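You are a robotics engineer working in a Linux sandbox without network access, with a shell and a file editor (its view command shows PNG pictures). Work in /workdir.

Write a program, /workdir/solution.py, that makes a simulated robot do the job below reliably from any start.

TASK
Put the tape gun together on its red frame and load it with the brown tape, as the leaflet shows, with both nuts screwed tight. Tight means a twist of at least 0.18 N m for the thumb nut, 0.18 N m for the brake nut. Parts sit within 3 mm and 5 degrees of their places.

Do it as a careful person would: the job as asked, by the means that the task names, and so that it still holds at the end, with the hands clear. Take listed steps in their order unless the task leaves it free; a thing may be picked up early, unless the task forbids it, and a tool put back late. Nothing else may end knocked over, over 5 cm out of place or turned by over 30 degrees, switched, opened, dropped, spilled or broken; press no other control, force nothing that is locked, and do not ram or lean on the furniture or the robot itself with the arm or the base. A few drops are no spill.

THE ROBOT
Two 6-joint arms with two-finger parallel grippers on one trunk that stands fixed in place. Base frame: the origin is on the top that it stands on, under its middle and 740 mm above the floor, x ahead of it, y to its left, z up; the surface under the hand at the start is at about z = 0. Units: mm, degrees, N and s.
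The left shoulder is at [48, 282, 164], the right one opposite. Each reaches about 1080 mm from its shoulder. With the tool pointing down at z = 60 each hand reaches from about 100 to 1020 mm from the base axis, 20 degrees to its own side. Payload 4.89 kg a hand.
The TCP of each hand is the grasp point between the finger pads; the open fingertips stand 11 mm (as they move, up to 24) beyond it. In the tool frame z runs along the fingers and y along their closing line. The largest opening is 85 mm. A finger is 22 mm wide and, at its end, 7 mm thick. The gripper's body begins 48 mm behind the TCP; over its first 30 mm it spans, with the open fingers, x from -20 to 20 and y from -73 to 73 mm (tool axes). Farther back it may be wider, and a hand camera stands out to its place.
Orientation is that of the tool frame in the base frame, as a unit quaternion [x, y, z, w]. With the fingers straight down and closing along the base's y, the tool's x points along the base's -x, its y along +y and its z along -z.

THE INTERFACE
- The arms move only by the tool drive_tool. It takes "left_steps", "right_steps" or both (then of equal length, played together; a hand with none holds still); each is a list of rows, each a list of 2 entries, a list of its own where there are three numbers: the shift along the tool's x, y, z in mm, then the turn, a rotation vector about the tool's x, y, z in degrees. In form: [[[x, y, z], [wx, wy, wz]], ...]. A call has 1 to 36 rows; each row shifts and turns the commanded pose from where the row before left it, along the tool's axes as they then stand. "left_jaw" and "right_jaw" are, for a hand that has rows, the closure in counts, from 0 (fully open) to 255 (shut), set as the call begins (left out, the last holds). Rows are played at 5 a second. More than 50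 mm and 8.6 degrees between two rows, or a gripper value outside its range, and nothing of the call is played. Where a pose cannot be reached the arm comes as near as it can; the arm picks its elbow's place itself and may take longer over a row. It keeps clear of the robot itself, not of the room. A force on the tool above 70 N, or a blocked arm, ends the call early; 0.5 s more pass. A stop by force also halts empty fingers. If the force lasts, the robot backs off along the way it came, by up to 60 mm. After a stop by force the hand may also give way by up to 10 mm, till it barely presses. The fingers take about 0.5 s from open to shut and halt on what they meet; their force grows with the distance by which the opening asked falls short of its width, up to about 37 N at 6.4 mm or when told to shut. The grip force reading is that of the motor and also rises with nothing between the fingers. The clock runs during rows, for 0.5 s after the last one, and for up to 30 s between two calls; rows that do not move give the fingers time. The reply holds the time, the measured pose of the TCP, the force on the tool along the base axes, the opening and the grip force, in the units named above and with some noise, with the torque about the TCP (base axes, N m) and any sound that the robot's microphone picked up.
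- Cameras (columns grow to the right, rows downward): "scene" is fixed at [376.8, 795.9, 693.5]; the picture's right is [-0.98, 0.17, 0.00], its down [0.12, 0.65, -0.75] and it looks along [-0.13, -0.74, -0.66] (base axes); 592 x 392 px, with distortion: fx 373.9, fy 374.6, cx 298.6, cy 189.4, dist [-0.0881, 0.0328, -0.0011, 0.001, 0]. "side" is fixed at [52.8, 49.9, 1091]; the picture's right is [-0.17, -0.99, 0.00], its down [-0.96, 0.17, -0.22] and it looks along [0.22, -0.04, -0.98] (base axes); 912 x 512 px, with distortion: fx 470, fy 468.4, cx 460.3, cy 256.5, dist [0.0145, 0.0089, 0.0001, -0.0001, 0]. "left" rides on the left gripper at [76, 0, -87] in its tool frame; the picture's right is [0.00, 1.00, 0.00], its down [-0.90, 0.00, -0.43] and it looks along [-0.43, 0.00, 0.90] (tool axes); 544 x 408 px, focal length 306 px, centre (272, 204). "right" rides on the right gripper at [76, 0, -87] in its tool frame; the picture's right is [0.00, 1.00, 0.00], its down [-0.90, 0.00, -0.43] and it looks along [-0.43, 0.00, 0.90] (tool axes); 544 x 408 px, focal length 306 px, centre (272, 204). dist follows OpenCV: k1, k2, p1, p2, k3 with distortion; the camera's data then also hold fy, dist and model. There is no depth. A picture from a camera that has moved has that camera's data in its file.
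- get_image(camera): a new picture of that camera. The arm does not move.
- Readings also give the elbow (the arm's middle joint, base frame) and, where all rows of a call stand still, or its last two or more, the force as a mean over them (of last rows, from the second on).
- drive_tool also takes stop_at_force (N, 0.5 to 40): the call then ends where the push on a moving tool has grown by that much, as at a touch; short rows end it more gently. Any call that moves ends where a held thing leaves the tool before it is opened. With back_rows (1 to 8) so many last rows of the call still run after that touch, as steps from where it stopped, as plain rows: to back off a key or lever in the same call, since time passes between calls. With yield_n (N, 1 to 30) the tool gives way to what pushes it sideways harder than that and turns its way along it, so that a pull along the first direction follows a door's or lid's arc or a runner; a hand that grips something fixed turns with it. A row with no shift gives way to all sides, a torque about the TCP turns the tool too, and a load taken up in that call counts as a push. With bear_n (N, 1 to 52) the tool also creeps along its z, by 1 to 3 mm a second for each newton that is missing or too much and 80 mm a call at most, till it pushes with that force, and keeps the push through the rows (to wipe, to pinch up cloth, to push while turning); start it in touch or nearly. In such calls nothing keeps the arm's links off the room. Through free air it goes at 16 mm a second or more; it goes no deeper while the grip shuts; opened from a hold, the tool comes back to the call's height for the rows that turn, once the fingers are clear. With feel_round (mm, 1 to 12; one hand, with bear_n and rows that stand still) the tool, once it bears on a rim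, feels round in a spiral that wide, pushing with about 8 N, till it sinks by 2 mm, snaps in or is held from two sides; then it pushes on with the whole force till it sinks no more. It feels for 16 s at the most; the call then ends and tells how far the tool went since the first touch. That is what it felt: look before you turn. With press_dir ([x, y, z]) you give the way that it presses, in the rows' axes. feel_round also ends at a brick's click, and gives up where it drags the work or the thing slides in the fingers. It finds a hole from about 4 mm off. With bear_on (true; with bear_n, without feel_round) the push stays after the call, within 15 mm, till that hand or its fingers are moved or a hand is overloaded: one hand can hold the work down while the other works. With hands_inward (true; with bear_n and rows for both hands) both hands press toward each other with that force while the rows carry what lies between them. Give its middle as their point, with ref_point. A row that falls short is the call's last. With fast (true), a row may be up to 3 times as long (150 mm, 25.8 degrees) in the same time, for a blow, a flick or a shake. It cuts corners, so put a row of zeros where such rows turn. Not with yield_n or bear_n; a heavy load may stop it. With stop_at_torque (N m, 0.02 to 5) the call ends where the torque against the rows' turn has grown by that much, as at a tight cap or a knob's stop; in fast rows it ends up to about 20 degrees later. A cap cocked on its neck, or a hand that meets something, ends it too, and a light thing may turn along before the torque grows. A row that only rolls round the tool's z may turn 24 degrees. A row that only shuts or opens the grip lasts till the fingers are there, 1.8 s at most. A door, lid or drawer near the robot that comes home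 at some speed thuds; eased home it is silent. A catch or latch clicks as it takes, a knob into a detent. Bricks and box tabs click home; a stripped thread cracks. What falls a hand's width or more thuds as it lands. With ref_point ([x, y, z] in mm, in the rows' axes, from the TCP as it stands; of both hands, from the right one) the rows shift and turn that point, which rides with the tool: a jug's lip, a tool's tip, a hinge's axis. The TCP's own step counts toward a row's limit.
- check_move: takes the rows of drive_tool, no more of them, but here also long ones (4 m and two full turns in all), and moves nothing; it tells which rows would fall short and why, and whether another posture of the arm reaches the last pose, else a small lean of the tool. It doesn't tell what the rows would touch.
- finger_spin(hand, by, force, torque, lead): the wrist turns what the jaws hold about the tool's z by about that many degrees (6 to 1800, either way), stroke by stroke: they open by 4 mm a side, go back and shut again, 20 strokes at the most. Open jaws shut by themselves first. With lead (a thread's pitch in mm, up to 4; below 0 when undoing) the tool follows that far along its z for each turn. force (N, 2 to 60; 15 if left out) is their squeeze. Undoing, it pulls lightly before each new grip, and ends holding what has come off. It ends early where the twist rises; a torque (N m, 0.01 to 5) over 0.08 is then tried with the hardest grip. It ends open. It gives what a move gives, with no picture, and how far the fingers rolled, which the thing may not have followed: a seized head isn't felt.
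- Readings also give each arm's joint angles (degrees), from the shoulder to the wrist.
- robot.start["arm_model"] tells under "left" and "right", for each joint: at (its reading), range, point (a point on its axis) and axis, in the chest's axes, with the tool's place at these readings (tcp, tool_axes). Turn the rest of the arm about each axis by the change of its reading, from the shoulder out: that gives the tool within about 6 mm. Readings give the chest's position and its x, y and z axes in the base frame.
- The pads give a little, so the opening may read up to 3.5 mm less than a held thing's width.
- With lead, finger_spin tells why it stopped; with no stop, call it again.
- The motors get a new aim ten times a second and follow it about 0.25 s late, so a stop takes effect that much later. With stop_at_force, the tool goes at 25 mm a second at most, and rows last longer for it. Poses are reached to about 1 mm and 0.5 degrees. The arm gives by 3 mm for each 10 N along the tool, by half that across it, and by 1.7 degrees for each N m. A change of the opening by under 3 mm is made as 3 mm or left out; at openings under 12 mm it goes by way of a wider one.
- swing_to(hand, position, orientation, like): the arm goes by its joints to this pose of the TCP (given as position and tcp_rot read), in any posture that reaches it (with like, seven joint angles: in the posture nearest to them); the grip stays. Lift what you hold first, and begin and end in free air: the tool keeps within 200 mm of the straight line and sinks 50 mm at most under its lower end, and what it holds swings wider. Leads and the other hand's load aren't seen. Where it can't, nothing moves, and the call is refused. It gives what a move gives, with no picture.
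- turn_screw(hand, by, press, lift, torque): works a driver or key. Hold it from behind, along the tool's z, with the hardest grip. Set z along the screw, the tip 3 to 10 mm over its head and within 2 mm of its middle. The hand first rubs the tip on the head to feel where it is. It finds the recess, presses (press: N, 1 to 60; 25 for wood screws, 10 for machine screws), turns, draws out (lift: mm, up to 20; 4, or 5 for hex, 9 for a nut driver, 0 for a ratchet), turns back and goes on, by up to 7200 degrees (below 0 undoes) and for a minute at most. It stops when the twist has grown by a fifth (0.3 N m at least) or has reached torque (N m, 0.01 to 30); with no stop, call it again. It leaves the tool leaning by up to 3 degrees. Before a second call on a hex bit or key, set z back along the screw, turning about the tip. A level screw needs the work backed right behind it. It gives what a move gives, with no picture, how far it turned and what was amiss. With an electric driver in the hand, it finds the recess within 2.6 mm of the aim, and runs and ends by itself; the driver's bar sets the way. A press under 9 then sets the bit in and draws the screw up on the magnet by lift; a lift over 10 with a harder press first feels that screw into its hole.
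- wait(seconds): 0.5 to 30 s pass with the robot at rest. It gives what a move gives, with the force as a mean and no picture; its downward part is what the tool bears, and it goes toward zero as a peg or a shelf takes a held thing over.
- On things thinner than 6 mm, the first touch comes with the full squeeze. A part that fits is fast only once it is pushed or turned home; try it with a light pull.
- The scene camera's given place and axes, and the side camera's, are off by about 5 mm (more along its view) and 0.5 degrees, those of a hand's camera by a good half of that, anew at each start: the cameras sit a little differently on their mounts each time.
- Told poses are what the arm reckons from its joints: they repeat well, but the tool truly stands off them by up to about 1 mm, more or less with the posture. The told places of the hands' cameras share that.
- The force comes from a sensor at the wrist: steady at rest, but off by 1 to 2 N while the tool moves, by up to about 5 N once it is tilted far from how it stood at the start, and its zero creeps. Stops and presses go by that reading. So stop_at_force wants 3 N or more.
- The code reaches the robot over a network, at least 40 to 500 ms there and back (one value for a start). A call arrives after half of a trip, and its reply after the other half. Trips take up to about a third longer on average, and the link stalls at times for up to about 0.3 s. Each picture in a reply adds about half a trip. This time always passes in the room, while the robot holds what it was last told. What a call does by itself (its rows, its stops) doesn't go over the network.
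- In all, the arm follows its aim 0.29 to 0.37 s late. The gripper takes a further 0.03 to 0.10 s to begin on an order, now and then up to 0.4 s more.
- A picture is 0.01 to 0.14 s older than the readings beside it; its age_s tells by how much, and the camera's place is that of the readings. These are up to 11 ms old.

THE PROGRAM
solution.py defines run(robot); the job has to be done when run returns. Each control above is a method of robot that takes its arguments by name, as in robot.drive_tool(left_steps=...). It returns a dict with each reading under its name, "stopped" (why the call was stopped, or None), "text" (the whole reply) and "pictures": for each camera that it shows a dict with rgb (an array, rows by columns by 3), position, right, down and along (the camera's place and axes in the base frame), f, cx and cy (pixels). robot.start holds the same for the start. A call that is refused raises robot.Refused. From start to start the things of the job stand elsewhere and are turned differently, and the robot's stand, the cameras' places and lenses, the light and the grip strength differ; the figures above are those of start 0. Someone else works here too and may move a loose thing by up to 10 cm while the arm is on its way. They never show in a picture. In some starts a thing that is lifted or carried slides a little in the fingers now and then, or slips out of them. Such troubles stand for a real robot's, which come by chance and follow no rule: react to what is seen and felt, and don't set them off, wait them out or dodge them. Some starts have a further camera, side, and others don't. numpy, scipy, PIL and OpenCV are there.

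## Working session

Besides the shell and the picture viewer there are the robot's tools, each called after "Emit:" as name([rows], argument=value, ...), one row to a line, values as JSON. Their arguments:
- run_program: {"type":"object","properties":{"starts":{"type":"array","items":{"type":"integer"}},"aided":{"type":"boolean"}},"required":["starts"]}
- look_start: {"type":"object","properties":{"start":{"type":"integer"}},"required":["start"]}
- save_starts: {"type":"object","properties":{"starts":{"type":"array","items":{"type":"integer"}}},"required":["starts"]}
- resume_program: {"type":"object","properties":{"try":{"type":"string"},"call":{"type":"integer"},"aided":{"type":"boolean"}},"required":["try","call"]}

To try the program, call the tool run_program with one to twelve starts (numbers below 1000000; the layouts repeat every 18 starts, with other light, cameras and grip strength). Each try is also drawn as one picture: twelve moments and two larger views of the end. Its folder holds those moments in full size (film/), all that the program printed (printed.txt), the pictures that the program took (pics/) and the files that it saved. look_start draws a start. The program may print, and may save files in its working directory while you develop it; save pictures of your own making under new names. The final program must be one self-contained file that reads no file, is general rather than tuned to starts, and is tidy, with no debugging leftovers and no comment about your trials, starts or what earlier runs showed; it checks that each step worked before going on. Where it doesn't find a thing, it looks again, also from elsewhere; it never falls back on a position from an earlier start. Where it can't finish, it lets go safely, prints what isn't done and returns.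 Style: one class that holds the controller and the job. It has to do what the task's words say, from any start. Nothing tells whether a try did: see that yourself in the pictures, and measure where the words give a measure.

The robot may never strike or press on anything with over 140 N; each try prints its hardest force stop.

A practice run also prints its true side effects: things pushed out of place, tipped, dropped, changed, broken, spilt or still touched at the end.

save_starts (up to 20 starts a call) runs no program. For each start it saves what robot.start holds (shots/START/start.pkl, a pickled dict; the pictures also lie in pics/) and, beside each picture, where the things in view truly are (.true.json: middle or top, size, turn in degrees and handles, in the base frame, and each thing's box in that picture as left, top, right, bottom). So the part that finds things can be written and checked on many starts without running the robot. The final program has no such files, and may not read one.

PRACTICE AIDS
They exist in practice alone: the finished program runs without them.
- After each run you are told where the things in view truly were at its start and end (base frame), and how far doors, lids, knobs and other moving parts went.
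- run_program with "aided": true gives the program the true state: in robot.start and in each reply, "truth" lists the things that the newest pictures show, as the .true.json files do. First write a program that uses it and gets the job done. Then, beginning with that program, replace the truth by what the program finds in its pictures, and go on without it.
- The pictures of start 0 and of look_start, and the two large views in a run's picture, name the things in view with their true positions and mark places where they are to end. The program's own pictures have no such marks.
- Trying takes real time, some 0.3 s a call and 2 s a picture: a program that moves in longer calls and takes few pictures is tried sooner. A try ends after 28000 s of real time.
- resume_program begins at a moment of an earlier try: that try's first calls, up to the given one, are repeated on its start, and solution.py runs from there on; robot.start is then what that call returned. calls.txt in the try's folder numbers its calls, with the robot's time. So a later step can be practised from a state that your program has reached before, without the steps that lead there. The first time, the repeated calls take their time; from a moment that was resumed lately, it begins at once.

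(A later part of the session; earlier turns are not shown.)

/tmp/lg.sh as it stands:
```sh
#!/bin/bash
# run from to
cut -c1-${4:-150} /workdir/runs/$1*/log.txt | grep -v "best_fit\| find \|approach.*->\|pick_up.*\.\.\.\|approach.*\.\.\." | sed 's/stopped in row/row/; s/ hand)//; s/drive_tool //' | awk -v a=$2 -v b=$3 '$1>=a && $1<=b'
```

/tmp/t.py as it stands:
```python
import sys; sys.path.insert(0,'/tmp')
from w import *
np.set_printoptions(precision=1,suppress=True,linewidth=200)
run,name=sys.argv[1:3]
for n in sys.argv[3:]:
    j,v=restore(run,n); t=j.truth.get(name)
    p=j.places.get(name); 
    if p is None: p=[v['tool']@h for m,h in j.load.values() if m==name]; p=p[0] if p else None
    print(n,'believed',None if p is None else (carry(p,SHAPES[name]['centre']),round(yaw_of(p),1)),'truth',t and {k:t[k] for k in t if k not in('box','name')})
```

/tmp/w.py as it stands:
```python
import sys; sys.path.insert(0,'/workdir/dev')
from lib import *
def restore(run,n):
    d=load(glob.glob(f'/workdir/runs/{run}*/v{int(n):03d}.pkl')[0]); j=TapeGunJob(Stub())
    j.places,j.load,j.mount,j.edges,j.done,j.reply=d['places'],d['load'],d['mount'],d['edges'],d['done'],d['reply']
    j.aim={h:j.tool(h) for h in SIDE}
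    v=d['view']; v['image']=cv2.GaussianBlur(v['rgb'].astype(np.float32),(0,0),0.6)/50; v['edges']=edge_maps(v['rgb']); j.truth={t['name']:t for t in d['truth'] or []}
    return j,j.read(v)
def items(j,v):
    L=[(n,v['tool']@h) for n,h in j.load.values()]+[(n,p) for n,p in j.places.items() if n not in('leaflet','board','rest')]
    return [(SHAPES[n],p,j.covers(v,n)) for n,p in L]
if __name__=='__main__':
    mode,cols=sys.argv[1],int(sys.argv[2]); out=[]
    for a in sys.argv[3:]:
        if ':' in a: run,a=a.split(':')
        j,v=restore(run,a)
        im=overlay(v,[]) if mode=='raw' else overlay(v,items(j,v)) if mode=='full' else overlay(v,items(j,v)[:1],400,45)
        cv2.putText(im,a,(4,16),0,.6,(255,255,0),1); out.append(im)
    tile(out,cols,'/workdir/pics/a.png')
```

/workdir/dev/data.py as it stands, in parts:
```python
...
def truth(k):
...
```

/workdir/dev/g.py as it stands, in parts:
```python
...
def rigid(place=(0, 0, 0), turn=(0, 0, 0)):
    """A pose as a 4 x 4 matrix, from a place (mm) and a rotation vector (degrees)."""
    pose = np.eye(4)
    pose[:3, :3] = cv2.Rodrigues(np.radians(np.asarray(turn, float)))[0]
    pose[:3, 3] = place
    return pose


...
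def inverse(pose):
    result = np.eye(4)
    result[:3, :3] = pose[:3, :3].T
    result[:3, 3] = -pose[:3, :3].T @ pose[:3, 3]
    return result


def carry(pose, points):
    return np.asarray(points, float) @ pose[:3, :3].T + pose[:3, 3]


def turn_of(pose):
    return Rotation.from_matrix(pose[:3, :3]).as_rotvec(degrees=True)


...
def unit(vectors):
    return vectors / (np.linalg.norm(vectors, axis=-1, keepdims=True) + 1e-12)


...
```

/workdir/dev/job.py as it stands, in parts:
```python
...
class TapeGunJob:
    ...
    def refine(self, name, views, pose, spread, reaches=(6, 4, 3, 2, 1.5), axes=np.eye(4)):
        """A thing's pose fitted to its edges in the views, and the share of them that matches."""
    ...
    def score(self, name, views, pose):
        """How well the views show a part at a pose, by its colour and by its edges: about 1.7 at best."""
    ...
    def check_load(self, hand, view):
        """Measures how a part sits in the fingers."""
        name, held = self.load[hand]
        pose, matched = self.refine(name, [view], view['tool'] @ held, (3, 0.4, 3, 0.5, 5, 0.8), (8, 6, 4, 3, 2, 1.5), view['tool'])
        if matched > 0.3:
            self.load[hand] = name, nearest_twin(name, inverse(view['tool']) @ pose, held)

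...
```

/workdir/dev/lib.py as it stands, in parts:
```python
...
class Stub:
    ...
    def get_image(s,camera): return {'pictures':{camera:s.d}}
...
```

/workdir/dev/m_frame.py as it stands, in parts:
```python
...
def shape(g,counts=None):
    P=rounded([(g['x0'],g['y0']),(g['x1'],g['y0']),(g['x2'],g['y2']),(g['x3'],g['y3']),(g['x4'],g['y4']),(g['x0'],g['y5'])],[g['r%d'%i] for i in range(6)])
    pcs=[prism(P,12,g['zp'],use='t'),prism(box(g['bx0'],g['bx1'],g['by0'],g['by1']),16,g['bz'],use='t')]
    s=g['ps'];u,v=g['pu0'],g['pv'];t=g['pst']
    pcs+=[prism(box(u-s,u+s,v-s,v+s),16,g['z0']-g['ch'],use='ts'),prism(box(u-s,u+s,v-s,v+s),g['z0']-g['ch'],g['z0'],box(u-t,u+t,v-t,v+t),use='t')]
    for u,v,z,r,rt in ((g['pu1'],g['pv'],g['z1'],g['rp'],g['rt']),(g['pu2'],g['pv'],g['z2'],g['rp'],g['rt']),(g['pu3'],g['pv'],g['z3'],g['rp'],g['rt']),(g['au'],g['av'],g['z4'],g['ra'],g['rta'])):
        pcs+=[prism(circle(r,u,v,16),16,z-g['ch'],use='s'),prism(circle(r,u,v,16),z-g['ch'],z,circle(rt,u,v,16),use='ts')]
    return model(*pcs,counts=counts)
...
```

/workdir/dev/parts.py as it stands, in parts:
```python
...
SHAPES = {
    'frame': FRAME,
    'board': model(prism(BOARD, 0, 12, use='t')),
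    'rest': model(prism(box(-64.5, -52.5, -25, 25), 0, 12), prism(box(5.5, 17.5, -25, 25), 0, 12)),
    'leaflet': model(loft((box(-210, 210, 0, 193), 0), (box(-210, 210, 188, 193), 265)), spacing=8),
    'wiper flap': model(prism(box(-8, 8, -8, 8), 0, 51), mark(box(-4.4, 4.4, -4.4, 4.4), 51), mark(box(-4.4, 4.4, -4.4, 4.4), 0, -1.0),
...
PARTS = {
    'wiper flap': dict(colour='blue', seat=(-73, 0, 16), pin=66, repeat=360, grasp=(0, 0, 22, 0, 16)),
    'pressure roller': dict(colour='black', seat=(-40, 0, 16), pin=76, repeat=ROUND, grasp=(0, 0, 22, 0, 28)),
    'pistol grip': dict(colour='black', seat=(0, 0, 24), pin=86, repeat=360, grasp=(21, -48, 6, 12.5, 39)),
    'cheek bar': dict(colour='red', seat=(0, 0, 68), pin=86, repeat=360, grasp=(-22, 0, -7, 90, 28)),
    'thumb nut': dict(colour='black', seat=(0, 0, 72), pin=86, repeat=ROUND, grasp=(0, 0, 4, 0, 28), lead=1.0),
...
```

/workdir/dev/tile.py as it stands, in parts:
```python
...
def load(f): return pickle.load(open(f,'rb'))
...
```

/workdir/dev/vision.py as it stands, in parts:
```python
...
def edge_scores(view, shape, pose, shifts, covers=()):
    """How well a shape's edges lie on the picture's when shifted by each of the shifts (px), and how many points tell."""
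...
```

View /workdir/pics/a.png

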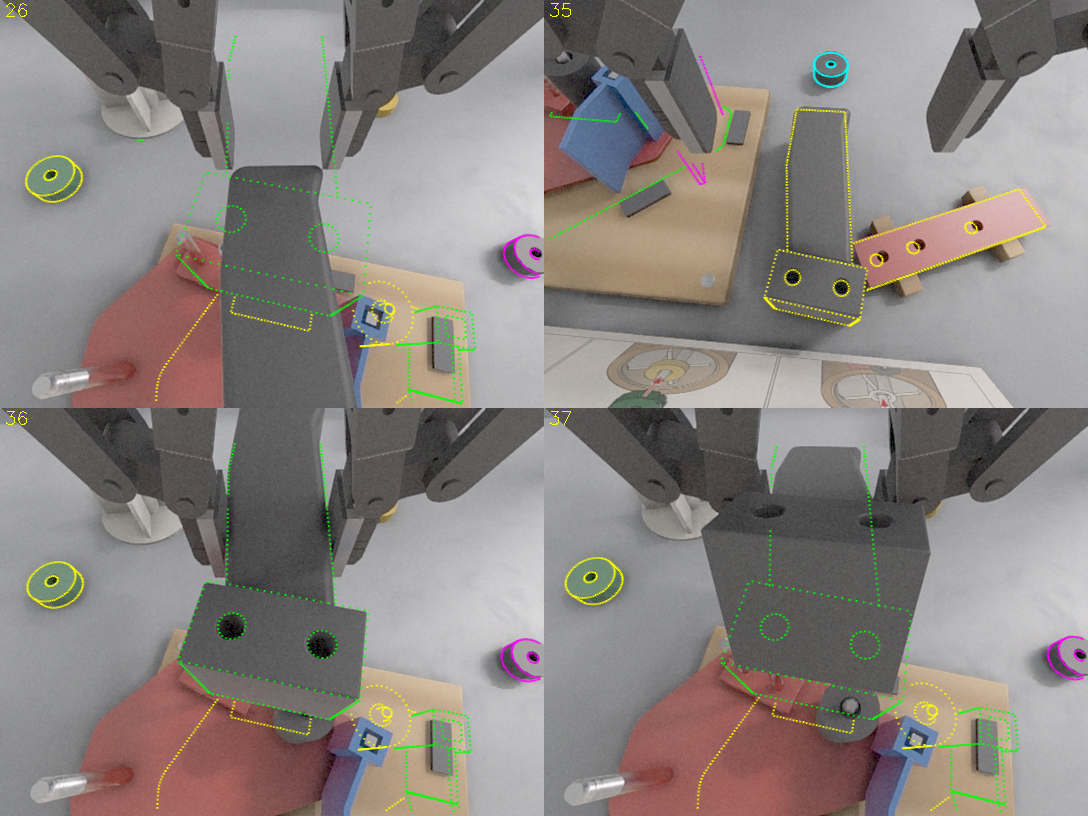

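```bash
cd /workdir; ls runs/013_start44/film runs/013_start44/pics | head -40; sed -n 143,153p runs/013_start44/calls.txt; python3 /tmp/w.py full 2 013_start44:24 25 29 33
```

```text
runs/013_start44/film:
00_0s.png
01_38s.png
02_82s.png
03_115s.png
04_175s.png
05_253s.png
06_352s.png
07_487s.png
08_668s.png
09_784s.png
10_918s.png
11_1032s.png

runs/013_start44/pics:
000_left.json
000_left.png
000_right.json
000_right.png
000_scene.json
000_scene.png
000_side.json
000_side.png
009_left.json
009_left.png
014_left.json
014_left.png
020_left.json
020_left.png
026_left.json
026_left.png
031_right.json
031_right.png
036_right.json
036_right.png
041_right.json
041_right.png
048_right.json
048_right.png
056_right.json
143 296.0 s drive_tool
144 298.4 s drive_tool
145 301.2 s drive_tool
146 301.6 s check_move
147 306.8 s drive_tool
148 311.8 s drive_tool
149 313.1 s wait
150 313.5 s get_image
151 315.3 s drive_tool
152 316.7 s drive_tool
153 318.7 s drive_tool
```

View /workdir/pics/a.png

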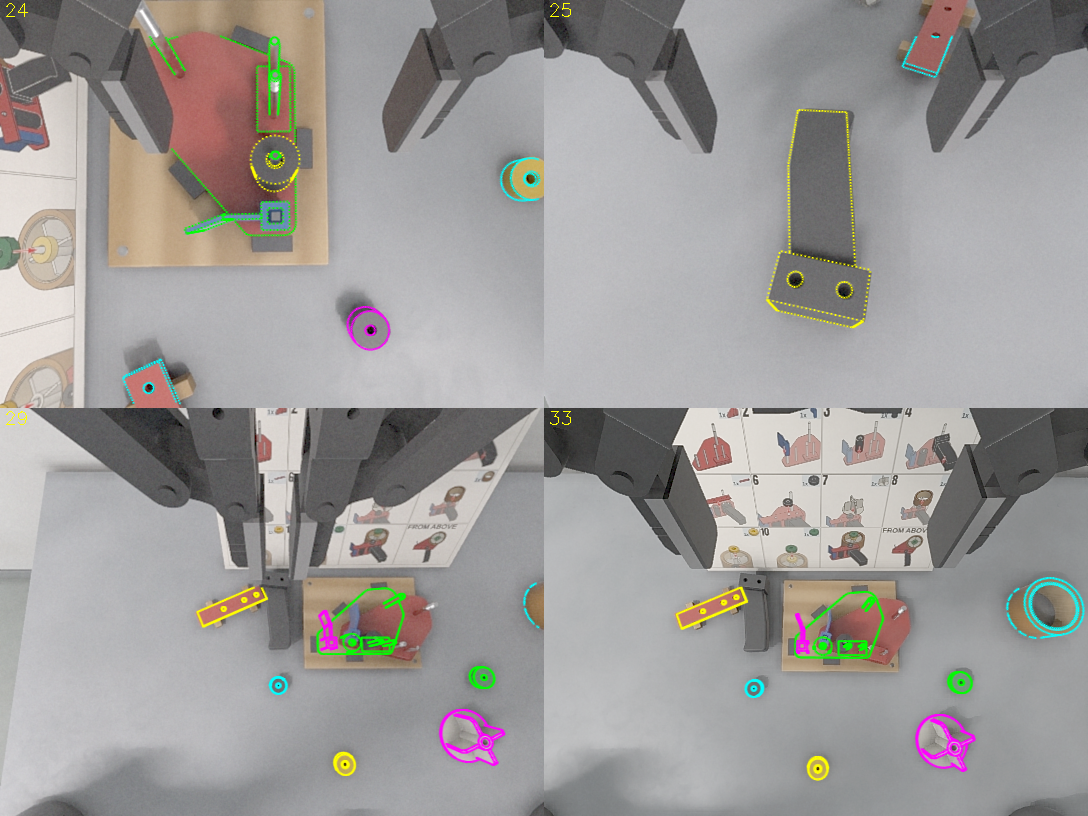

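```bash
cd /workdir; cp solution.py /tmp/keep.py; cat > solution.py <<'E'
def run(robot):
    s=robot.start
    print({k:s[k] for k in s if k.startswith('left_') and 'joint' not in k})
    r=robot.get_image(camera='left')
    print([ (t['name'],t['centre'],t['yaw'],t['tilt']) for t in r['truth'] if t['name'] in ('pistol grip','tape gun frame','wiper flap')])
    r=robot.get_image(camera='scene')
    print([ (t['name'],t['centre'],t['yaw'],t['tilt']) for t in r['truth'] if t['name'] in ('pistol grip','tape gun frame','wiper flap')])
E
```

```text
(no output)
```

Emit:
resume_program(try="013_start44", call=147, aided=true)

```text
start 44: the program ran to its end; ended at 308 s after 2 calls; force stops 0; side effects: gun grip is still touched; picture: runs/014_start44/film.png
truly, at the start (base frame, mm): wiper flap middle [326.0, 127.0, 26.0], turned -175.0 degrees; pressure roller middle [86.0, 27.0, 26.0], turned -78.0 degrees; pistol grip middle [395.0, 328.0, 22.0], turned 37.0 degrees; cheek bar middle [460.0, 131.0, 14.0], turned -66.0 degrees; tape hub middle [234.0, -272.0, 26.0], turned 24.0 degrees; parcel tape middle [460.0, -459.0, 24.0], turned -66.0 degrees; brake disc middle [191.0, -62.0, 5.0], turned -73.0 degrees; thumb nut middle [319.0, 48.0, 8.0], turned -173.0 degrees; brake nut middle [331.0, -307.0, 8.0], turned 124.0 degrees; leaflet middle [630.0, -63.0, 133.0], turned -90.0 degrees; tape gun frame middle [431.0, -98.0, 52.0], turned -90.0 degrees; rib rest middle [460.0, 131.0, 6.0], turned 24.0 degrees
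truly, at the end (base frame, mm): wiper flap middle [411.0, -33.0, 42.0], turned -90.0 degrees; pressure roller middle [388.0, -67.0, 42.0], turned 165.0 degrees; pistol grip middle [460.0, 180.0, 81.0], turned -29.0 degrees; cheek bar middle [460.0, 131.0, 14.0], turned -66.0 degrees; tape hub middle [234.0, -272.0, 26.0], turned 24.0 degrees; parcel tape middle [460.0, -459.0, 24.0], turned -66.0 degrees; brake disc middle [191.0, -62.0, 5.0], turned -73.0 degrees; thumb nut middle [319.0, 48.0, 8.0], turned -173.0 degrees; brake nut middle [331.0, -307.0, 8.0], turned 124.0 degrees; rib rest middle [460.0, 131.0, 6.0], turned 24.0 degrees; tape gun frame middle [432.0, -98.0, 52.0], turned -90.0 degrees; leaflet middle [630.0, -63.0, 133.0], turned -90.0 degrees
{'left_position': [437.3, 111.9, 113.8], 'left_tcp_rot': [0.815, 0.579, -0.003, 0.001], 'left_force': [0.6, 1.2, -1.4], 'left_wrist_torque': [-0.23, 0.12, 0.02], 'left_grip_width': 38.7, 'left_finger_force': 27.5, 'left_elbow': [104.2, 394.0, 585.8]}
[('wiper flap', [411.0, -33.0, 42.0], -90.0, 0), ('pistol grip', [460.0, 180.0, 81.0], -29.0, 2), ('tape gun frame', [432.0, -98.0, 52.0], -90.0, 0)]
[('wiper flap', [411.0, -33.0, 42.0], -90.0, 0), ('pistol grip', [460.0, 180.0, 81.0], -29.0, 2), ('tape gun frame', [432.0, -98.0, 52.0], -90.0, 0)]
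```

```bash
cd /workdir; ls runs/014_start44/pics; python3 -c "
import cv2,glob,numpy as np
f=sorted(glob.glob('runs/014_start44/pics/*.png'));print(f)
a=[cv2.imread(x) for x in f[-2:]]
a=[cv2.resize(x,(int(x.shape[1]*500/x.shape[0]),500)) for x in a]
cv2.imwrite('pics/a.png',(255*(np.hstack(a)/255)**.6).astype('uint8'))"
```

```text
180_left.json
180_left.png
181_scene.json
181_scene.png
['runs/014_start44/pics/180_left.png', 'runs/014_start44/pics/181_scene.png']
```

View /workdir/pics/a.png

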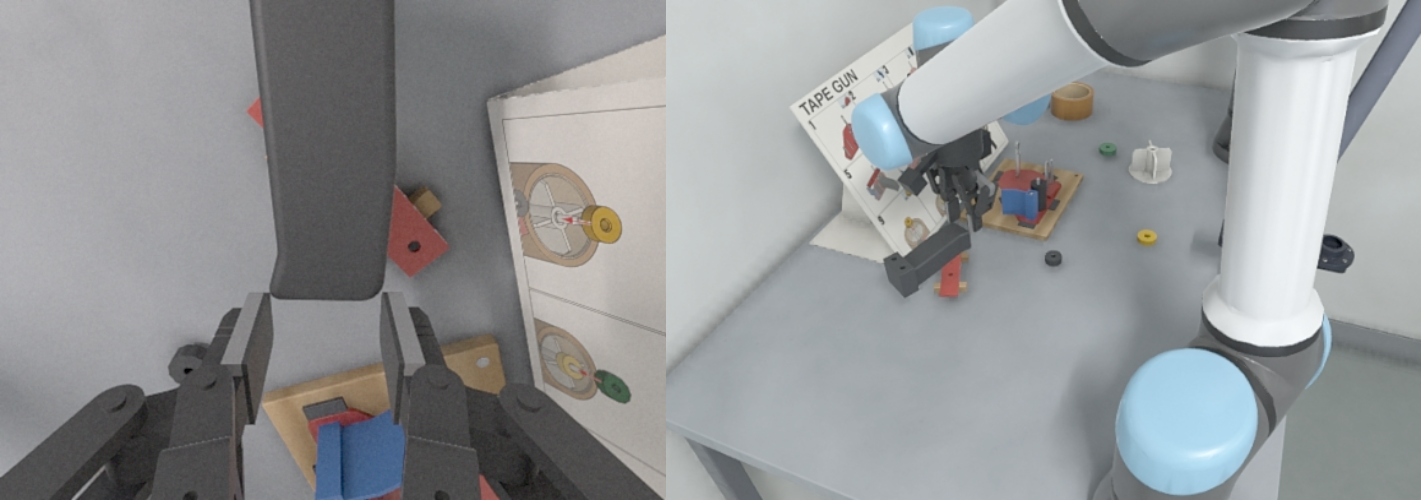

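```bash
cd /workdir; cp /tmp/keep.py solution.py; cat > /tmp/ih.py <<'E'
import sys; sys.path.insert(0,'/tmp')
from w import *
np.set_printoptions(precision=1,suppress=True,linewidth=200)
rows=[]
for run in sorted(glob.glob('/workdir/runs/01[23]_*')):
    last=None
    for f in sorted(glob.glob(run+'/v*.pkl')):
        d=load(f)
        if not d['load']: last=None; continue
        (h,(name,held)),=d['load'].items()
        if last==name: continue
        last=name
        j,v=restore(run.split('/')[-1],f[-7:-4]); t=j.truth.get(name)
        if not t: continue
        T=v['tool']; c=SHAPES[name]['centre']
        true=T[:3,:3].T@(np.array(t['centre'])-carry(T@held,c))
        j.check_load(h,v); b=j.load[h][1]
        rows.append((name,run[-11:],f[-8:-4],true,t['tilt'],carry(b,c)-carry(held,c),turn_of(b@inverse(held))[1],j.score(name,[v],T@b)))
for name in PARTS:
    print(name)
    for r in rows:
        if r[0]==name: print('  ',r[1][-2:],r[2],'true',r[3],r[4],'est',r[5],'%.1f s%.2f'%r[6:])
E
python3 /tmp/ih.py
```

```text
wiper flap
   t0 v020 true [1.  0.6 0. ] 3 est [-0.5  0.2  2.8] 1.5 s1.19
   18 v020 true [0.8 0.1 0.3] 0 est [-0.   0.2 -0.1] 0.2 s1.38
   19 v020 true [-0.5  0.  -0.3] 0 est [-0.5  0.3 -0. ] 0.3 s1.07
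   19 v022 true [-1.4  0.8  0.7] 0 est [-0.3 -0.   0.5] 0.4 s1.42
   20 v020 true [-0.2  0.2 -0.3] 0 est [ 0.8  0.5 -0.8] -0.2 s1.41
   39 v020 true [ 0.3 -0.1 -0.7] 0 est [ 0.1  0.  -0. ] 0.2 s1.37
   40 v020 true [-0.   0.2  0.1] 0 est [ 0.6  0.2 -1.4] -0.3 s1.34
   41 v020 true [-0.6  0.8  0.4] 0 est [ 0.6  0.4 -1. ] -0.5 s1.40
   42 v020 true [-0.2 -0.7 -0.5] 0 est [-4.6 -0.8  4.1] -0.3 s0.96
   43 v020 true [0.  0.1 0.2] 0 est [ 0.4  0.3 -0.5] 0.0 s1.40
   44 v020 true [-0.2  0.4  0.2] 0 est [ 0.   0.1 -0.1] 0.2 s1.40
   45 v020 true [ 0.  -1.8 -0.4] 0 est [ 0.4 -0.4 -0.5] 0.4 s1.12
   46 v020 true [ 0.4 -0.2  0.7] 0 est [ 0.7  0.3 -0.7] -0.1 s1.37
pressure roller
   t0 v024 true [-0.4 -0.4  0.1] 0 est [ 0.3  0.7 -0.2] -0.0 s1.69
   18 v023 true [ 0.3 -0.   0.5] 0 est [-0.3 -0.1  0.3] 0.3 s1.59
   19 v025 true [ 0.3 -1.5  0. ] 0 est [ 0.3  0.  -0.4] -0.0 s1.66
   20 v023 true [ 0.5 -0.4  0.7] 0 est [0.  0.1 0.2] 0.0 s1.61
   39 v023 true [-0.3 -0.2 -0. ] 0 est [-0.7  0.3  0.4] -0.0 s1.62
   40 v023 true [ 0.4  0.2 -0.1] 0 est [-0.6  0.   0.2] 0.4 s1.60
   41 v023 true [-1.4 -1.  -1.1] 0 est [-0.1 -0.  -0.3] 0.1 s1.65
   42 v032 true [-0.2 -0.1  0.3] 0 est [-0.3  0.1  0.4] -0.1 s1.65
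   43 v023 true [-0.2  0.3 -0.3] 0 est [ 0.1 -0.   0.1] -0.0 s1.57
   44 v023 true [-0.7  0.3  0.4] 1 est [-1.   0.2  0.4] 0.9 s1.59
   45 v023 true [-0.6  0.7  0.1] 0 est [-0.8  0.   0.2] 0.5 s1.60
   46 v023 true [-0.5 -0.3 -0.5] 1 est [ 0.   0.1 -0.1] -0.2 s1.65
pistol grip
   t0 v027 true [-0.2 -0.2 -0.2] 0 est [-0.8  0.5 -0.2] 2.3 s1.11
   18 v026 true [ 0.7 -1.  -0.3] 0 est [ 0.3 -0.5 -0.2] 0.4 s1.29
   18 v040 true [-0.7 -1.2  3. ] 0 est [-0.1 -0.4  2.7] -0.2 s1.38
   19 v028 true [ 2.1 -0.8  0.3] 0 est [-0.5 -0.3 -0.2] -2.0 s0.85
   20 v028 true [ 0.9 -1.1  0.7] 0 est [ 0.7 -0.4 -0.5] -3.6 s1.15
   39 v026 true [-1.3  0.7 -0. ] 0 est [0.1 0.7 0.3] -0.2 s1.56
   40 v026 true [-1.6  0.2 -0.4] 0 est [-0.6  0.2 -0.6] -0.3 s1.59
   41 v028 true [-0.1  0.5  0. ] 0 est [0.1 0.4 0.5] -0.3 s1.60
   42 v035 true [-1.3  0.9 -0.4] 0 est [-0.2  0.7 -0.3] -0.3 s1.55
   43 v026 true [-8.1 -0.2  2.2] 2 est [-1.2 -1.2  2.5] -0.8 s0.71
   43 v038 true [-1.9  0.7  0.8] 1 est [-0.1 -0.8  0.3] -0.4 s1.28
   44 v026 true [77.8 -0.4 16.2] 7 est [-0.   0.3  0.8] 0.7 s0.41
   44 v036 true [ 0.1  0.7 -0.1] 0 est [ 0.1  0.4 -0.2] -0.3 s1.58
   44 v048 true [-0.8  1.   0.2] 0 est [-0.4  0.6 -0.3] -0.3 s1.58
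   44 v060 true [-4.5  0.7  1.5] 2 est [-1.8  0.2  1.1] 0.3 s1.28
   44 v073 true [ 0.2  1.4 -0.3] 0 est [-0.   1.  -0.2] -0.4 s1.48
   44 v078 true [ 0.5 -0.7 -0.2] 0 est [ 0.5 -0.1 -0.4] -0.5 s1.23
   44 v081 true [-1.5  1.2 -0.5] 0 est [-0.3  0.6  0.1] -0.2 s1.57
   44 v083 true [-3.3  0.3  2.4] 10 est [-1.5 -0.1  3.6] 1.9 s1.01
   45 v026 true [-1.4 -0.5 -1. ] 0 est [-0.2  0.4 -0.3] -0.2 s1.60
   46 v026 true [-1.9  0.5  0.2] 0 est [ 0.   0.3 -0.3] -0.3 s1.59
cheek bar
   t0 v031 true [1.  0.2 2.1] 0 est [0.3 1.6 1.4] 0.5 s1.36
   18 v043 true [-0.1  0.3  0.4] 0 est [ 0.1  0.  -0.3] 0.7 s1.26
   19 v032 true [-0.2 -0.5 -0.7] 0 est [ 0.2  0.2 -0.9] 0.3 s1.29
   20 v033 true [-0.6 -0.1  0.1] 0 est [-0.3  0.1  0.3] -0.2 s1.37
   39 v029 true [-0.1  0.3 -0.4] 0 est [-0.1  0.2 -0.1] 0.1 s1.30
   40 v029 true [0.1 0.5 0.3] 0 est [ 0.4 -0.  -0.2] 0.3 s1.38
   41 v031 true [-1.2 -0.1  0.1] 0 est [0.  0.2 0.3] 0.4 s1.32
   42 v038 true [ 0.4  0.1 -0.6] 0 est [ 0.1 -0.1 -0.3] 0.2 s1.32
   43 v041 true [-1.1  0.   0.1] 0 est [ 0.1 -1.2  0.3] 0.0 s1.28
   45 v029 true [-1.   0.2 -0.4] 0 est [-0.2  0.2 -0.6] 0.3 s1.31
   46 v029 true [-0.6 -0.7  0.1] 1 est [-0.2  0.2  0.4] -0.1 s1.36
thumb nut
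   t0 v034 true [-1.   0.1  0.2] 0 est [-0.9  0.8  1.2] -0.9 s1.61
   18 v046 true [-0.1  0.3  0. ] 0 est [-0.8  0.1  0.9] -1.7 s1.54
   19 v035 true [ 0.3 -1.2  0.2] 0 est [0.1 0.1 0. ] -0.0 s1.61
   20 v036 true [-0.4 -0.7 -0.4] 0 est [-0.5  0.   0.7] -0.1 s1.58
   39 v032 true [-0.1 -0.  -0.4] 0 est [-0.3  0.2  0.5] 0.3 s1.58
   40 v032 true [0.8 0.2 0.1] 0 est [ 0.1 -0.   0.2] -0.6 s1.57
   41 v034 true [-1.6  0.2  1.1] 0 est [-0.5  0.1  1.4] 0.1 s1.67
   41 v036 true [-0.6 -0.3 -0.4] 0 est [-0.4 -0.   0.5] -1.2 s1.51
   42 v041 true [-0.3 -0.3 -0.4] 0 est [-0.1 -0.1  0.4] -0.3 s1.58
   43 v044 true [-0.3  0.3 -0.3] 0 est [-0.9 -0.   1. ] -1.4 s1.54
   45 v032 true [-0.6  1.2 -0.7] 0 est [-0.6  0.1  0.4] -1.4 s1.57
   46 v032 true [-0.2 -0.  -0.2] 0 est [-0.7  0.1  0.3] -0.3 s1.59
tape hub
   t0 v037 true [-0.1  0.2 -0.1] 0 est [-0.1  0.7  0.1] 0.2 s1.54
   18 v049 true [-0.1  0.3  0.5] 0 est [0.1 0.2 0. ] 0.3 s1.55
   19 v038 true [-0.1 -1.6  0.3] 0 est [-0.4  0.  -0.3] 0.0 s1.54
   20 v040 true [0.  0.2 0.4] 0 est [ 0.   0.  -0.3] -0.0 s1.55
   39 v035 true [-0.4  0.5  0.4] 0 est [-0.3  0.   0.1] 0.1 s1.46
   40 v035 true [ 0.6  0.1 -0.2] 0 est [ 0.5 -0.1 -0.3] 0.1 s1.49
   41 v026 true [-1.2  0.3 -0.5] 0 est [-0.6  0.2 -0.1] 0.0 s1.40
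   41 v039 true [-1.5  0.4  0.4] 0 est [-0.4  0.1  0.6] 0.2 s1.53
   43 v048 true [-0.2 -0.   4.8] 0 est [-0.5  0.2  1.5] 3.7 s1.42
   43 v061 true [0.3 0.2 2.5] 0 est [-0.5 -0.6  2. ] 4.4 s1.43
   45 v035 true [-0.9  0.1 -0.2] 0 est [-0.6  0.  -0.1] 0.3 s1.55
   46 v035 true [-0.   0.7 -0.4] 0 est [-0.8  0.1 -0.2] -0.0 s1.48
parcel tape
   t0 v040 true [-0.5 -0.8 -0.1] 0 est [-0.1  0.   0.1] -0.2 s0.52
   18 v052 true [-0.3  0.   0.3] 0 est [-0.8 -0.4  0.1] -0.1 s0.49
   19 v041 true [-0.9  1.3 -0. ] 0 est [-0.9  0.6 -0.2] 0.1 s1.00
   20 v043 true [-0.1 -0.1  0. ] 0 est [-0.1 -0.4  0.2] -0.1 s0.51
   39 v038 true [ 0.1 -0.4  0.2] 0 est [-0.1 -0.3  0.3] -0.0 s1.08
   40 v038 true [-0.1  0.5 -0.3] 0 est [0.  0.4 0.3] -0.0 s1.09
   41 v043 true [-0.1  1.3 -0.2] 0 est [0.5 0.6 0.1] -0.1 s1.12
   45 v038 true [-0.6  0.3  0.2] 0 est [-0.3  0.7  0.3] 0.0 s1.06
   46 v038 true [-0.7  0.2 -0.9] 0 est [-0.4  0.9 -0.1] 0.1 s1.10
brake disc
   t0 v045 true [-0.3 -0.4  0.5] 0 est [-0.2  0.7  0.2] 0.0 s1.57
   18 v055 true [-0.3  0.9  0.3] 0 est [-0.4  0.2  0.3] -0.4 s1.62
   19 v045 true [ 1.9 -0.8 -0.7] 0 est [ 0.5  0.1 -0.3] 0.1 s1.63
   20 v026 true [ 0.1  0.1 -0.4] 0 est [0.1 0.  0.2] -0.1 s1.58
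   20 v046 true [-0.4  0.1  0.7] 0 est [-0.2  0.1  0.6] 0.3 s1.48
   39 v041 true [0.2 0.1 0.2] 0 est [-0.8  0.2  0.8] -0.3 s1.54
   40 v041 true [-0.2  0.  -0.4] 0 est [-0.5  0.1  0.6] -0.3 s1.54
   41 v046 true [-0.2  0.8  0.5] 1 est [-0.2  0.   0.5] -0.2 s1.66
   45 v041 true [ 0.3 -0.  -0.6] 0 est [-0.3  0.   0.2] -0.2 s1.65
   46 v041 true [0.7 0.4 0.2] 0 est [-0.1  0.   0.3] 0.1 s1.46
brake nut
   t0 v048 true [-1.1 -0.2 -4.2] 0 est [-1.   0.8 -2.8] -1.2 s1.36
   18 v058 true [ 0.4  0.8 -0. ] 0 est [ 0.1  0.1 -0.3] -0.1 s1.54
   19 v048 true [ 0.4 -1.2 -0.2] 0 est [ 0.3 -0.  -0.2] -0.2 s1.54
   20 v049 true [-0.4 -0.4  0.2] 1 est [ 0.3  0.1 -0.5] 0.5 s1.39
   39 v044 true [ 0.6  0.5 -0.5] 0 est [-1.   0.2  1. ] -1.0 s1.23
   40 v046 true [-0.6  0.6 -0.2] 0 est [-1.   0.2  1.1] -1.0 s1.48
   41 v049 true [-0.2  0.1  0.4] 0 est [-0.4 -0.   0.3] -0.4 s1.63
   45 v044 true [-0.  -0.4 -0.7] 0 est [-1.1  0.   1.4] -1.7 s1.57
   46 v045 true [-0.2  0.1  0.3] 0 est [ 0.3  0.2 -0.5] 0.6 s1.51
```

```bash
cd /workdir; /tmp/lg.sh 013_start40 300 330 130 | grep -v choose; python3 /tmp/t.py 013_start40 'brake nut' 43 44 45 | cut -c1-160; for s in 39 41 45 46; do echo == $s; /tmp/lg.sh 013_start$s 0 999 130 | grep "RAISED\|touch" | grep -v "w27\.\|w3[45]\."; done; python3 - <<'E'
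import pickle
s=pickle.load(open('/workdir/shots/0/start.pkl','rb'))
print(s['arm_model']['left']['range'], s['arm_model']['right']['range'])
E
```

```text
 303   760     lower left <232.3 -438.2 26.9 y-60.4 t0.0> -> 2.81
 303   760   pick_up brake nut {hand:left grasp:<0.0 0.0 26.9 y-60.0 t0.0> opening:58 place:<408.7 -141.8 78.1 y15.7 t0.0> final:T
 303   760   recover  ...
 310   770     look v045 left <232.3 -438.4 104.9 y-60.8 t0.1> w84.5
 310   770     sight brake nut view -> True
 310   770   pick_up brake nut {hand:left grasp:<0.0 0.0 26.9 y-60.0 t0.0> opening:58 place:<408.7 -141.8 78.1 y15.7 t0.0> final:T
 314   781     lower left <232.3 -438.3 26.9 y-60.4 t0.0> -> 2.21
 316   786   put_on_pin brake nut left <0.0 0.0 0.0 y105.0 t0.0> ...
 320   793     look v046 left <408.3 -142.1 138.1 y-44.2 t0.1> w35.9
 320   793       in hand brake nut: shift [-1.   0.2  1.1] turn [-0.1 -1.   0. ]
 322   797    ! left [408.4, -142.1, 114.8] F[-1.1, 0.4, 0.7] w35.9 row 8 (left: touch
 322   797     lower left <408.0 -141.5 107.0 y-44.2 t1.1> -> 7.77
 324   801   screw_down brake nut left ...
 326   867    ! finger_spin left [407.9, -142.6, 112.7] F[-0.8, 0.4, 0.0] w54.1 fingers rolled: 1050.0
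 327   930    ! finger_spin left [407.7, -142.5, 109.8] F[-0.4, 0.5, 0.0] w54.1 fingers rolled: 900.0
 328   966    ! finger_spin left [407.5, -142.1, 109.0] F[-0.4, 0.3, -0.3] w54.1 fingers rolled: 233.0 / stopped: the twist at the
 328   966   inspect brake nut left ...
43 believed (array([ 232.9, -438.2,    8. ]), -0.4) truth {'centre': [233.0, -438.0, 8.0], 'size': [36.0, 36.0, 16.0], 'yaw': -1.0, 'tilt': 0, 'foot_top_z': [0.
44 believed (array([ 232.4, -438.1,    8. ]), -0.4) truth {'centre': [233.0, -438.0, 8.0], 'size': [36.0, 36.0, 16.0], 'yaw': -1.0, 'tilt': 0, 'foot_top_z': [0.
45 believed (array([ 232.3, -438.2,    8. ]), -0.4) truth {'centre': [233.0, -438.0, 8.0], 'size': [36.0, 36.0, 16.0], 'yaw': -1.0, 'tilt': 0, 'foot_top_z': [0.
== 39
 246   630    ! right [458.3, -92.1, 66.2] F[0.0, 0.8, 0.9] w26.9 row 30 (right: touch
 323   786    ! right [458.3, -93.1, 112.9] F[0.8, 1.1, 0.9] w36.0 row 8 (right: touch
== 41
 101   162    ! left [387.5, 14.2, 62.8] F[0.1, 0.0, 1.4] w16.1 row 21 (left: touch
 150   248    ! right [200.2, -0.2, 50.0] F[-0.2, 0.7, 0.3] w26.9 row 23 (right: touch
 221   385    ! right [195.1, 152.9, 30.3] F[-0.5, 0.2, 0.3] w28.1 row 23 (right: touch
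 241   420    ! right [387.5, -58.1, 104.6] F[0.6, 0.4, 0.7] w28.1 row 8 (right: touch
 269   622    ! right [456.7, -93.9, 67.7] F[1.4, 1.3, 1.7] w26.9 row 30 (right: touch
== 45
 235   641    ! left [359.0, -92.1, 66.5] F[0.4, 0.5, -0.2] w26.8 row 30 (left: touch
== 46
 104   203    ! right [389.5, 15.4, 62.4] F[0.4, 0.0, 0.6] w16.0 row 21 (right: touch
[[-170.0, 170.0], [-95.0, 112.0], [0.0, 0.0], [2.0, 164.0], [-66.0, 273.0], [-170.0, 170.0], [-175.0, 175.0]] [[-170.0, 170.0], [-95.0, 112.0], [0.0, 0.0], [2.0, 164.0], [-66.0, 273.0], [-170.0, 170.0], [-175.0, 175.0]]
```

```bash
cd /workdir; cat > dev/moves.py <<'E'
import sys,glob,pickle,numpy as np
for run in sorted(sum([glob.glob(f'/workdir/runs/{a}*') for a in sys.argv[1:]],[])):
    last={}; held=set()
    for f in sorted(glob.glob(run+'/v*.pkl')):
        d=pickle.load(open(f,'rb'))
        for n,_ in d['load'].values(): held.add(n)
        for t in d['truth'] or []:
            n=t['name']
            if n in last and n not in held and np.linalg.norm(np.subtract(t['centre'],last[n][1]['centre']))>3.5:
                print(run[-11:],n,last[n][0],last[n][1]['centre'],last[n][1]['yaw'],'->',f[-8:-4],t['centre'],t['yaw'],t['tilt'])
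            last[n]=f[-8:-4],t
E
python3 dev/moves.py 011 012 013; sed -n 335,346p dev/job.py
```

```text
/012_start0 brake disc v042 [228.0, -349.0, 5.0] -93.0 -> v043 [197.0, -308.0, 5.0] -91.0 0
012_start18 leaflet v038 [578.0, 8.0, 133.0] -89.0 -> v039 [591.0, 6.0, 133.0] -87.0 0
013_start41 parcel tape v040 [265.0, -300.0, 24.0] -22.0 -> v041 [236.0, -389.0, 24.0] -20.0 0
013_start44 tape gun frame v025 [432.0, -98.0, 52.0] -90.0 -> v026 [424.0, -142.0, 55.0] -100.0 2
013_start44 tape gun frame v026 [424.0, -142.0, 55.0] -100.0 -> v031 [429.0, -144.0, 55.0] -104.0 2

        spread = [3, 3, 4, 0.4, 0.4, 0.4, 5, 5, 0.1, 2] + [0.3] * 3 * len(views)
        values, matched = fit(scenes, spread, (10, 8, 6, 4, 3, 2, 1.5, 1.5))
        if matched < 0.4:
            raise RuntimeError(f'the {hand} camera does not show the frame well enough')
        self.mount[hand] = CAMERA_MOUNT @ rigid(values[:3], values[3:6])
        self.places['frame'] = self.places['board'] = frame @ upright(*values[6:10])

    def note(self, name, pose):
        self.places[name] = pose
        if name == 'cheek bar' and abs(pose[2, 3] - 12) < 3 and tilt_of(pose) < 4:
            self.places['rest'] = raised(pose, -12)
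```

```bash
cd /workdir; /tmp/lg.sh 012_start18 198 224 140; python3 /tmp/t.py 012_start18 leaflet 30 37 38 39 40 | cut -c1-170; sed -n 207,219p runs/012_start18/calls.txt | tr '\n' ';'
```

```text
 198   372     look v037 left <298.0 -28.0 116.7 y12.7 t25.9> w39.3
 198   372       in hand pistol grip: shift [ 0.2  0.  -0.1] turn [ 0.1 -0.7 -0.1]
 200   375    ! left [298.7, -28.6, 112.0] F[0.3, -1.2, 1.1] w39.3 row 4 (left: touch
 200   375     lower left <298.0 -28.5 44.5 y12.4 t26.6> -> 67.47
 201   376   put_on_pin pistol grip left <0.0 0.0 0.0 y0.0 t0.0> RAISED it does not go onto its pin
 201   376   recover  ...
 202   378     put_down pistol grip left <500.2 -266.5 0.0 y-89.5 t0.0> ...
 207   386       look v038 left <462.1 -285.5 95.7 y12.7 t26.7> w39.3
 207   386         in hand pistol grip: shift [-0.8 -0.1  0.5] turn [-0.2  2.4  0.3]
 209   393    ! left [461.8, -285.8, 25.5] F[-0.4, -0.9, 2.0] w39.3 row 23 (left: touch
 209   393       lower left <461.4 -285.7 19.3 y12.9 t24.1> -> 6.22
 212   399     choose pistol grip False -> {hand:right grasp:<21.0 -48.0 28.6 y102.5 t0.0> opening:61 place:<336.3 -7.8 24.2 y-89.7 t0.0> fi
 219   413     look v039 right <452.0 -288.1 105.8 y13.4 t0.1> w85.3
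 219   413     sight pistol grip view -> True
 219   413   pick_up pistol grip {hand:right grasp:<21.0 -48.0 28.6 y102.5 t0.0> opening:61 place:<336.3 -7.8 24.2 y-89.7 t0.0> final:True} 
 223   424     lower right <453.5 -286.4 31.6 y13.4 t0.0> -> -1.15
30 believed (array([580.4,   5.1, 132.5]), -87.0) truth {'centre': [578.0, 8.0, 133.0], 'size': [420.0, 193.0, 265.0], 'yaw': -89.0, 'tilt': 0, 'foot_top_z': [0.0, 265.0]
37 believed (array([580.4,   5.1, 132.5]), -87.0) truth {'centre': [578.0, 8.0, 133.0], 'size': [420.0, 193.0, 265.0], 'yaw': -89.0, 'tilt': 0, 'foot_top_z': [0.0, 265.0]
38 believed (array([580.4,   5.1, 132.5]), -87.0) truth {'centre': [578.0, 8.0, 133.0], 'size': [420.0, 193.0, 265.0], 'yaw': -89.0, 'tilt': 0, 'foot_top_z': [0.0, 265.0]
39 believed (array([580.4,   5.1, 132.5]), -87.0) truth {'centre': [591.0, 6.0, 133.0], 'size': [420.0, 193.0, 265.0], 'yaw': -87.0, 'tilt': 0, 'foot_top_z': [0.0, 265.0]
40 believed (array([580.4,   5.1, 132.5]), -87.0) truth {'centre': [591.0, 6.0, 133.0], 'size': [420.0, 193.0, 265.0], 'yaw': -87.0, 'tilt': 0, 'foot_top_z': [0.0, 265.0]
207 385.9 s get_image;208 387.5 s drive_tool;209 392.8 s drive_tool;210 394.2 s drive_tool;211 396.5 s drive_tool;212 399.1 s drive_tool;213 399.4 s check_move;214 405.8 s drive_tool;215 407.9 s drive_tool;216 408.2 s check_move;217 412.1 s drive_tool;218 413.4 s wait;219 413.6 s get_image;
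```

```bash
cd /workdir; cp -r dev /tmp/dev_v1; cat > /tmp/ih2.py <<'E'
import sys,time; sys.path.insert(0,'/tmp')
from w import *
np.set_printoptions(precision=1,suppress=True,linewidth=200)
def slid_poses(view, shape, pose):
    camera, found = view['camera'], []
    centre = carry(inverse(camera) @ pose, shape['centre'])
    rows = np.arange(-44, 45, 2)
    for depth, pitch in itertools.product(range(-9, 16, 3), range(-35, 36, 5)):
        guess = rigid(centre + depth * unit(centre), (pitch, 0, 0)) @ rigid(-centre) @ inverse(camera) @ pose
        scores = edge_scores(view, shape, camera @ guess, np.c_[0 * rows, rows])[0] - 0.001 * (abs(pitch) + abs(depth))
        swing = np.arctan(centre[1] / centre[2]) - np.arctan(centre[1] / centre[2] + rows[scores.argmax()] / view['focal'])
        found.append((scores.max(), camera @ rigid(turn=(np.degrees(swing), 0, 0)) @ guess))
    return [pose for _, pose in sorted(found, key=lambda item: -item[0])]
def check(j,v,name,held):
    T=v['tool']; shape=SHAPES[name]
    tight=j.refine(name,[v],T@held,(0.4,0.4,0.2,0.3,0.15,0.5),(3,2,1.5),T)
    d=[]
    for p in slid_poses(v,shape,T@held):
        if len(d)<4 and all(np.abs(carry(p-o,shape['corners'])).max()>3 for o in d): d.append(p)
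    loose=[j.refine(name,[v],p,(2,0.4,2,0.3,1.5,0.5),(4,3,2,1.5),T) for p in [T@held]+d]
    q=lambda f:(f[1],j.score(name,[v],f[0]))
    return [(f[0],*q(f)) for f in [tight]+loose]
if __name__=='__main__':
  rng=np.random.default_rng(int(sys.argv[1])); out=[]
  for run in sorted(glob.glob('/workdir/runs/01[23]_*'))[int(sys.argv[1])::2]:
    last=None
    for f in sorted(glob.glob(run+'/v*.pkl')):
        d=load(f)
        if not d['load']: last=None; continue
        (h,(name,held)),=d['load'].items()
        if last==name: continue
        last=name
        j,v=restore(run.split('/')[-1],f[-7:-4]); t=j.truth.get(name)
        T=v['tool']; c=SHAPES[name]['centre']
        true=T[:3,:3].T@(np.array(t['centre'])-carry(T@held,c))
        for k in range(3):
            s=[0,4,9][k]; a=rng.uniform(0,6.28); p=rng.normal(0,[0,3,10][k])
            ch=carry(held,c); prior=rigid(ch+(s*np.cos(a),0,s*np.sin(a)),(0,p,0))@rigid(-ch)@held
            t0=time.time(); R=check(j,v,name,prior)
            out.append((name,run[-2:],f[-8:-4],k,true,t['tilt'],[(carry(inverse(T)@P,c)-ch,turn_of(inverse(T)@P@inverse(held))[1],m,sc,np.abs(carry(P-T@prior,SHAPES[name]['corners'])).max()) for P,m,sc in R],time.time()-t0))
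  import pickle; pickle.dump(out,open(f'/tmp/ih{sys.argv[1]}.pkl','wb'))
E
(OMP_NUM_THREADS=1 python3 /tmp/ih2.py 0 & OMP_NUM_THREADS=1 python3 /tmp/ih2.py 1; wait) 2>&1 | tail; cat > /tmp/ih3.py <<'E'
import pickle,numpy as np
np.set_printoptions(precision=1,suppress=True,linewidth=200)
R=pickle.load(open('/tmp/ih0.pkl','rb'))+pickle.load(open('/tmp/ih1.pkl','rb'))
print('time',np.mean([r[-1] for r in R]))
for name in dict.fromkeys(r[0] for r in R):
    S=[r for r in R if r[0]==name]
    clean=[r for r in S if np.abs(r[4]).max()<2.05 and r[5]<2]
    print(name,'tight m',np.percentile([r[6][0][2] for r in clean if r[3]==0],[0,50,100])*100,'s',np.percentile([r[6][0][3] for r in clean if r[3]==0],[0,50,100])*100,
      'gain of loose',np.percentile([max(x[2]+x[3] for x in r[6][1:])-r[6][0][2]-r[6][0][3] for r in clean if r[3]==0],[0,50,100])*100)
    for k in (1,2):
        B=[max(r[6],key=lambda x:x[2]+x[3]) for r in clean if r[3]==k]
        print('   ',k,'gain',np.percentile([max(x[2]+x[3] for x in r[6][1:])-r[6][0][2]-r[6][0][3] for r in clean if r[3]==k],[0,50])*100,'x',np.percentile([b[0][0] for b in B],[0,50,100]),'z',np.percentile([b[0][2] for b in B],[0,50,100]),'p',np.percentile([b[1] for b in B],[0,50,100]))
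    for r in S:
        if r[3]==0 and not any(r is c for c in clean):
            b=max(r[6],key=lambda x:x[2]+x[3]); print('      slid',r[1],r[2],r[4],r[5],'->',b[0],'%.1f m%.2f s%.2f'%b[1:4],'tight m%.2f s%.2f'%r[6][0][2:4])
E
python3 /tmp/ih3.py
```

```text
time 0.19178316498386022
wiper flap tight m [29.  84.4 91.3] s [ 62.7 137.7 142. ] gain of loose [ -0.6   3.2 112.6]
    1 gain [28.8 69.6] x [-4.5  0.2  1.2] z [-1.4 -0.4  6. ] p [-4.2  0.1  2.5]
    2 gain [26.6 75.5] x [-3.8 -0.2  0.6] z [-1.3 -0.1  3.2] p [-0.5  0.4  3.9]
      slid t0 v020 [1.  0.6 0. ] 3 -> [-7.6  0.1 13.5] 11.7 m0.43 s1.37 tight m0.36 s1.09
pressure roller tight m [78.  90.3 97.1] s [156.3 161.4 168.5] gain of loose [-4.3  0.1  4.8]
    1 gain [ 50.5 124.8] x [-1.1 -0.2  0.3] z [-0.4  0.1  0.6] p [-0.3  0.   0.9]
    2 gain [105.2 138.5] x [-1.2 -0.1  0.3] z [-0.4  0.3  0.7] p [-0.2  0.1  0.9]
pistol grip tight m [52.8 75.3 86.6] s [103.8 156.1 160.6] gain of loose [-1.2  4.6 44.1]
    1 gain [46.3 94.3] x [-0.6  0.   4. ] z [-0.8 -0.3  3.2] p [-0.7 -0.3  6.4]
    2 gain [43.2 92.7] x [-3.7 -0.1  1.6] z [-12.1  -0.3   1. ] p [-12.8  -0.3   0. ]
      slid 19 v028 [ 2.1 -0.8  0.3] 0 -> [ 1.9 -0.4 -0.7] -0.4 m0.60 s1.31 tight m0.54 s0.86
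      slid 43 v026 [-8.1 -0.2  2.2] 2 -> [-6.2 -1.1  2.6] -2.6 m0.82 s1.39 tight m0.28 s0.56
      slid 18 v040 [-0.7 -1.2  3. ] 0 -> [-0.1 -0.4  2.9] -0.2 m0.61 s1.38 tight m0.63 s1.31
      slid 44 v026 [77.8 -0.4 16.2] 7 -> [15.2  0.1  8.1] 2.4 m0.48 s0.62 tight m0.41 s0.39
      slid 44 v060 [-4.5  0.7  1.5] 2 -> [-4.   0.4  1.2] -2.0 m0.78 s1.58 tight m0.58 s1.01
      slid 44 v083 [-3.3  0.3  2.4] 10 -> [-1.   0.3 -5.8] 7.8 m0.50 s1.34 tight m0.44 s0.87
cheek bar tight m [87.  91.3 95.5] s [127.1 131.  137.8] gain of loose [-1.3  0.9  4.2]
    1 gain [25.7 90.6] x [-0.3 -0.   0.4] z [-2.  -0.3  0.4] p [-4.4  0.2  0.3]
    2 gain [ 82.8 112. ] x [-0.5 -0.   0.4] z [-0.8 -0.1  0.6] p [-0.2  0.1  0.3]
      slid t0 v031 [1.  0.2 2.1] 0 -> [0.3 1.6 1.4] 0.5 m0.89 s1.36 tight m0.37 s0.70
thumb nut tight m [60.7 72.3 81.3] s [152.1 157.3 166.6] gain of loose [-3.1  0.8  6.3]
    1 gain [ 18.2 109.6] x [-1.3 -0.3  0.4] z [-0.4  0.8  1.1] p [-1.7  0.   2.4]
    2 gain [ 54.7 143.9] x [-1.1 -0.3  0.6] z [-0.5  0.5  1.1] p [-2.5 -0.5  1.7]
tape hub tight m [76.7 83.7 86.1] s [140.2 153.4 155. ] gain of loose [-0.9  0.   2.5]
    1 gain [39.1 98.5] x [-0.8 -0.4  0.5] z [-0.3 -0.1  0.6] p [-0.   0.1  0.3]
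    2 gain [ 46.2 122.6] x [-0.8 -0.4  0.5] z [-0.3 -0.   0.6] p [-0.   0.1  0.4]
      slid 43 v048 [-0.2 -0.   4.8] 0 -> [-0.2  0.1  4.3] 0.4 m0.77 s1.55 tight m0.43 s1.35
      slid 43 v061 [0.3 0.2 2.5] 0 -> [ 0.6 -1.3  2.7] 0.0 m0.87 s1.53 tight m0.42 s1.27
parcel tape tight m [45.  84.9 86.1] s [ 48.6 106.  111.4] gain of loose [-1.4  0.3 56. ]
    1 gain [27.  57.3] x [-3.2 -0.3  0.8] z [-3.   0.3  3.4] p [-1.9 -0.1  0.2]
    2 gain [25.2 45.4] x [-9.  -2.9  5.4] z [-24.    1.2  14.4] p [-28.1  -1.2  14.3]
brake disc tight m [88.2 92.7 98.4] s [145.2 157.3 165.8] gain of loose [0.2 1.  5. ]
    1 gain [42.8 98.4] x [-0.9 -0.4  0.4] z [-0.2  0.6  1.1] p [-0.9 -0.4  0.2]
    2 gain [ 69.1 156.9] x [-1.  -0.4  0.3] z [-0.   0.5  1.1] p [-0.9 -0.4 -0.2]
brake nut tight m [55.9 63.2 73.1] s [122.8 153.3 162.6] gain of loose [-3.5  0.7  6.8]
    1 gain [17.4 96.4] x [-1.2 -0.1  5.3] z [-12.2  -0.1   1.5] p [-28.3  -0.5   0.8]
    2 gain [ 44. 137.] x [-1.3 -0.6  0.8] z [-1.1  0.8  1.4] p [-2.2 -0.4  1.2]
      slid t0 v048 [-1.1 -0.2 -4.2] 0 -> [-0.7  0.6 -3.2] -0.7 m0.57 s1.36 tight m0.31 s0.91
```

```bash
cd /workdir; python3 /tmp/w.py full 3 012_start0:20 013_start42:20 012_start0:40 013_start39:20 38 013_start45:20
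```

```text
(no output)
```

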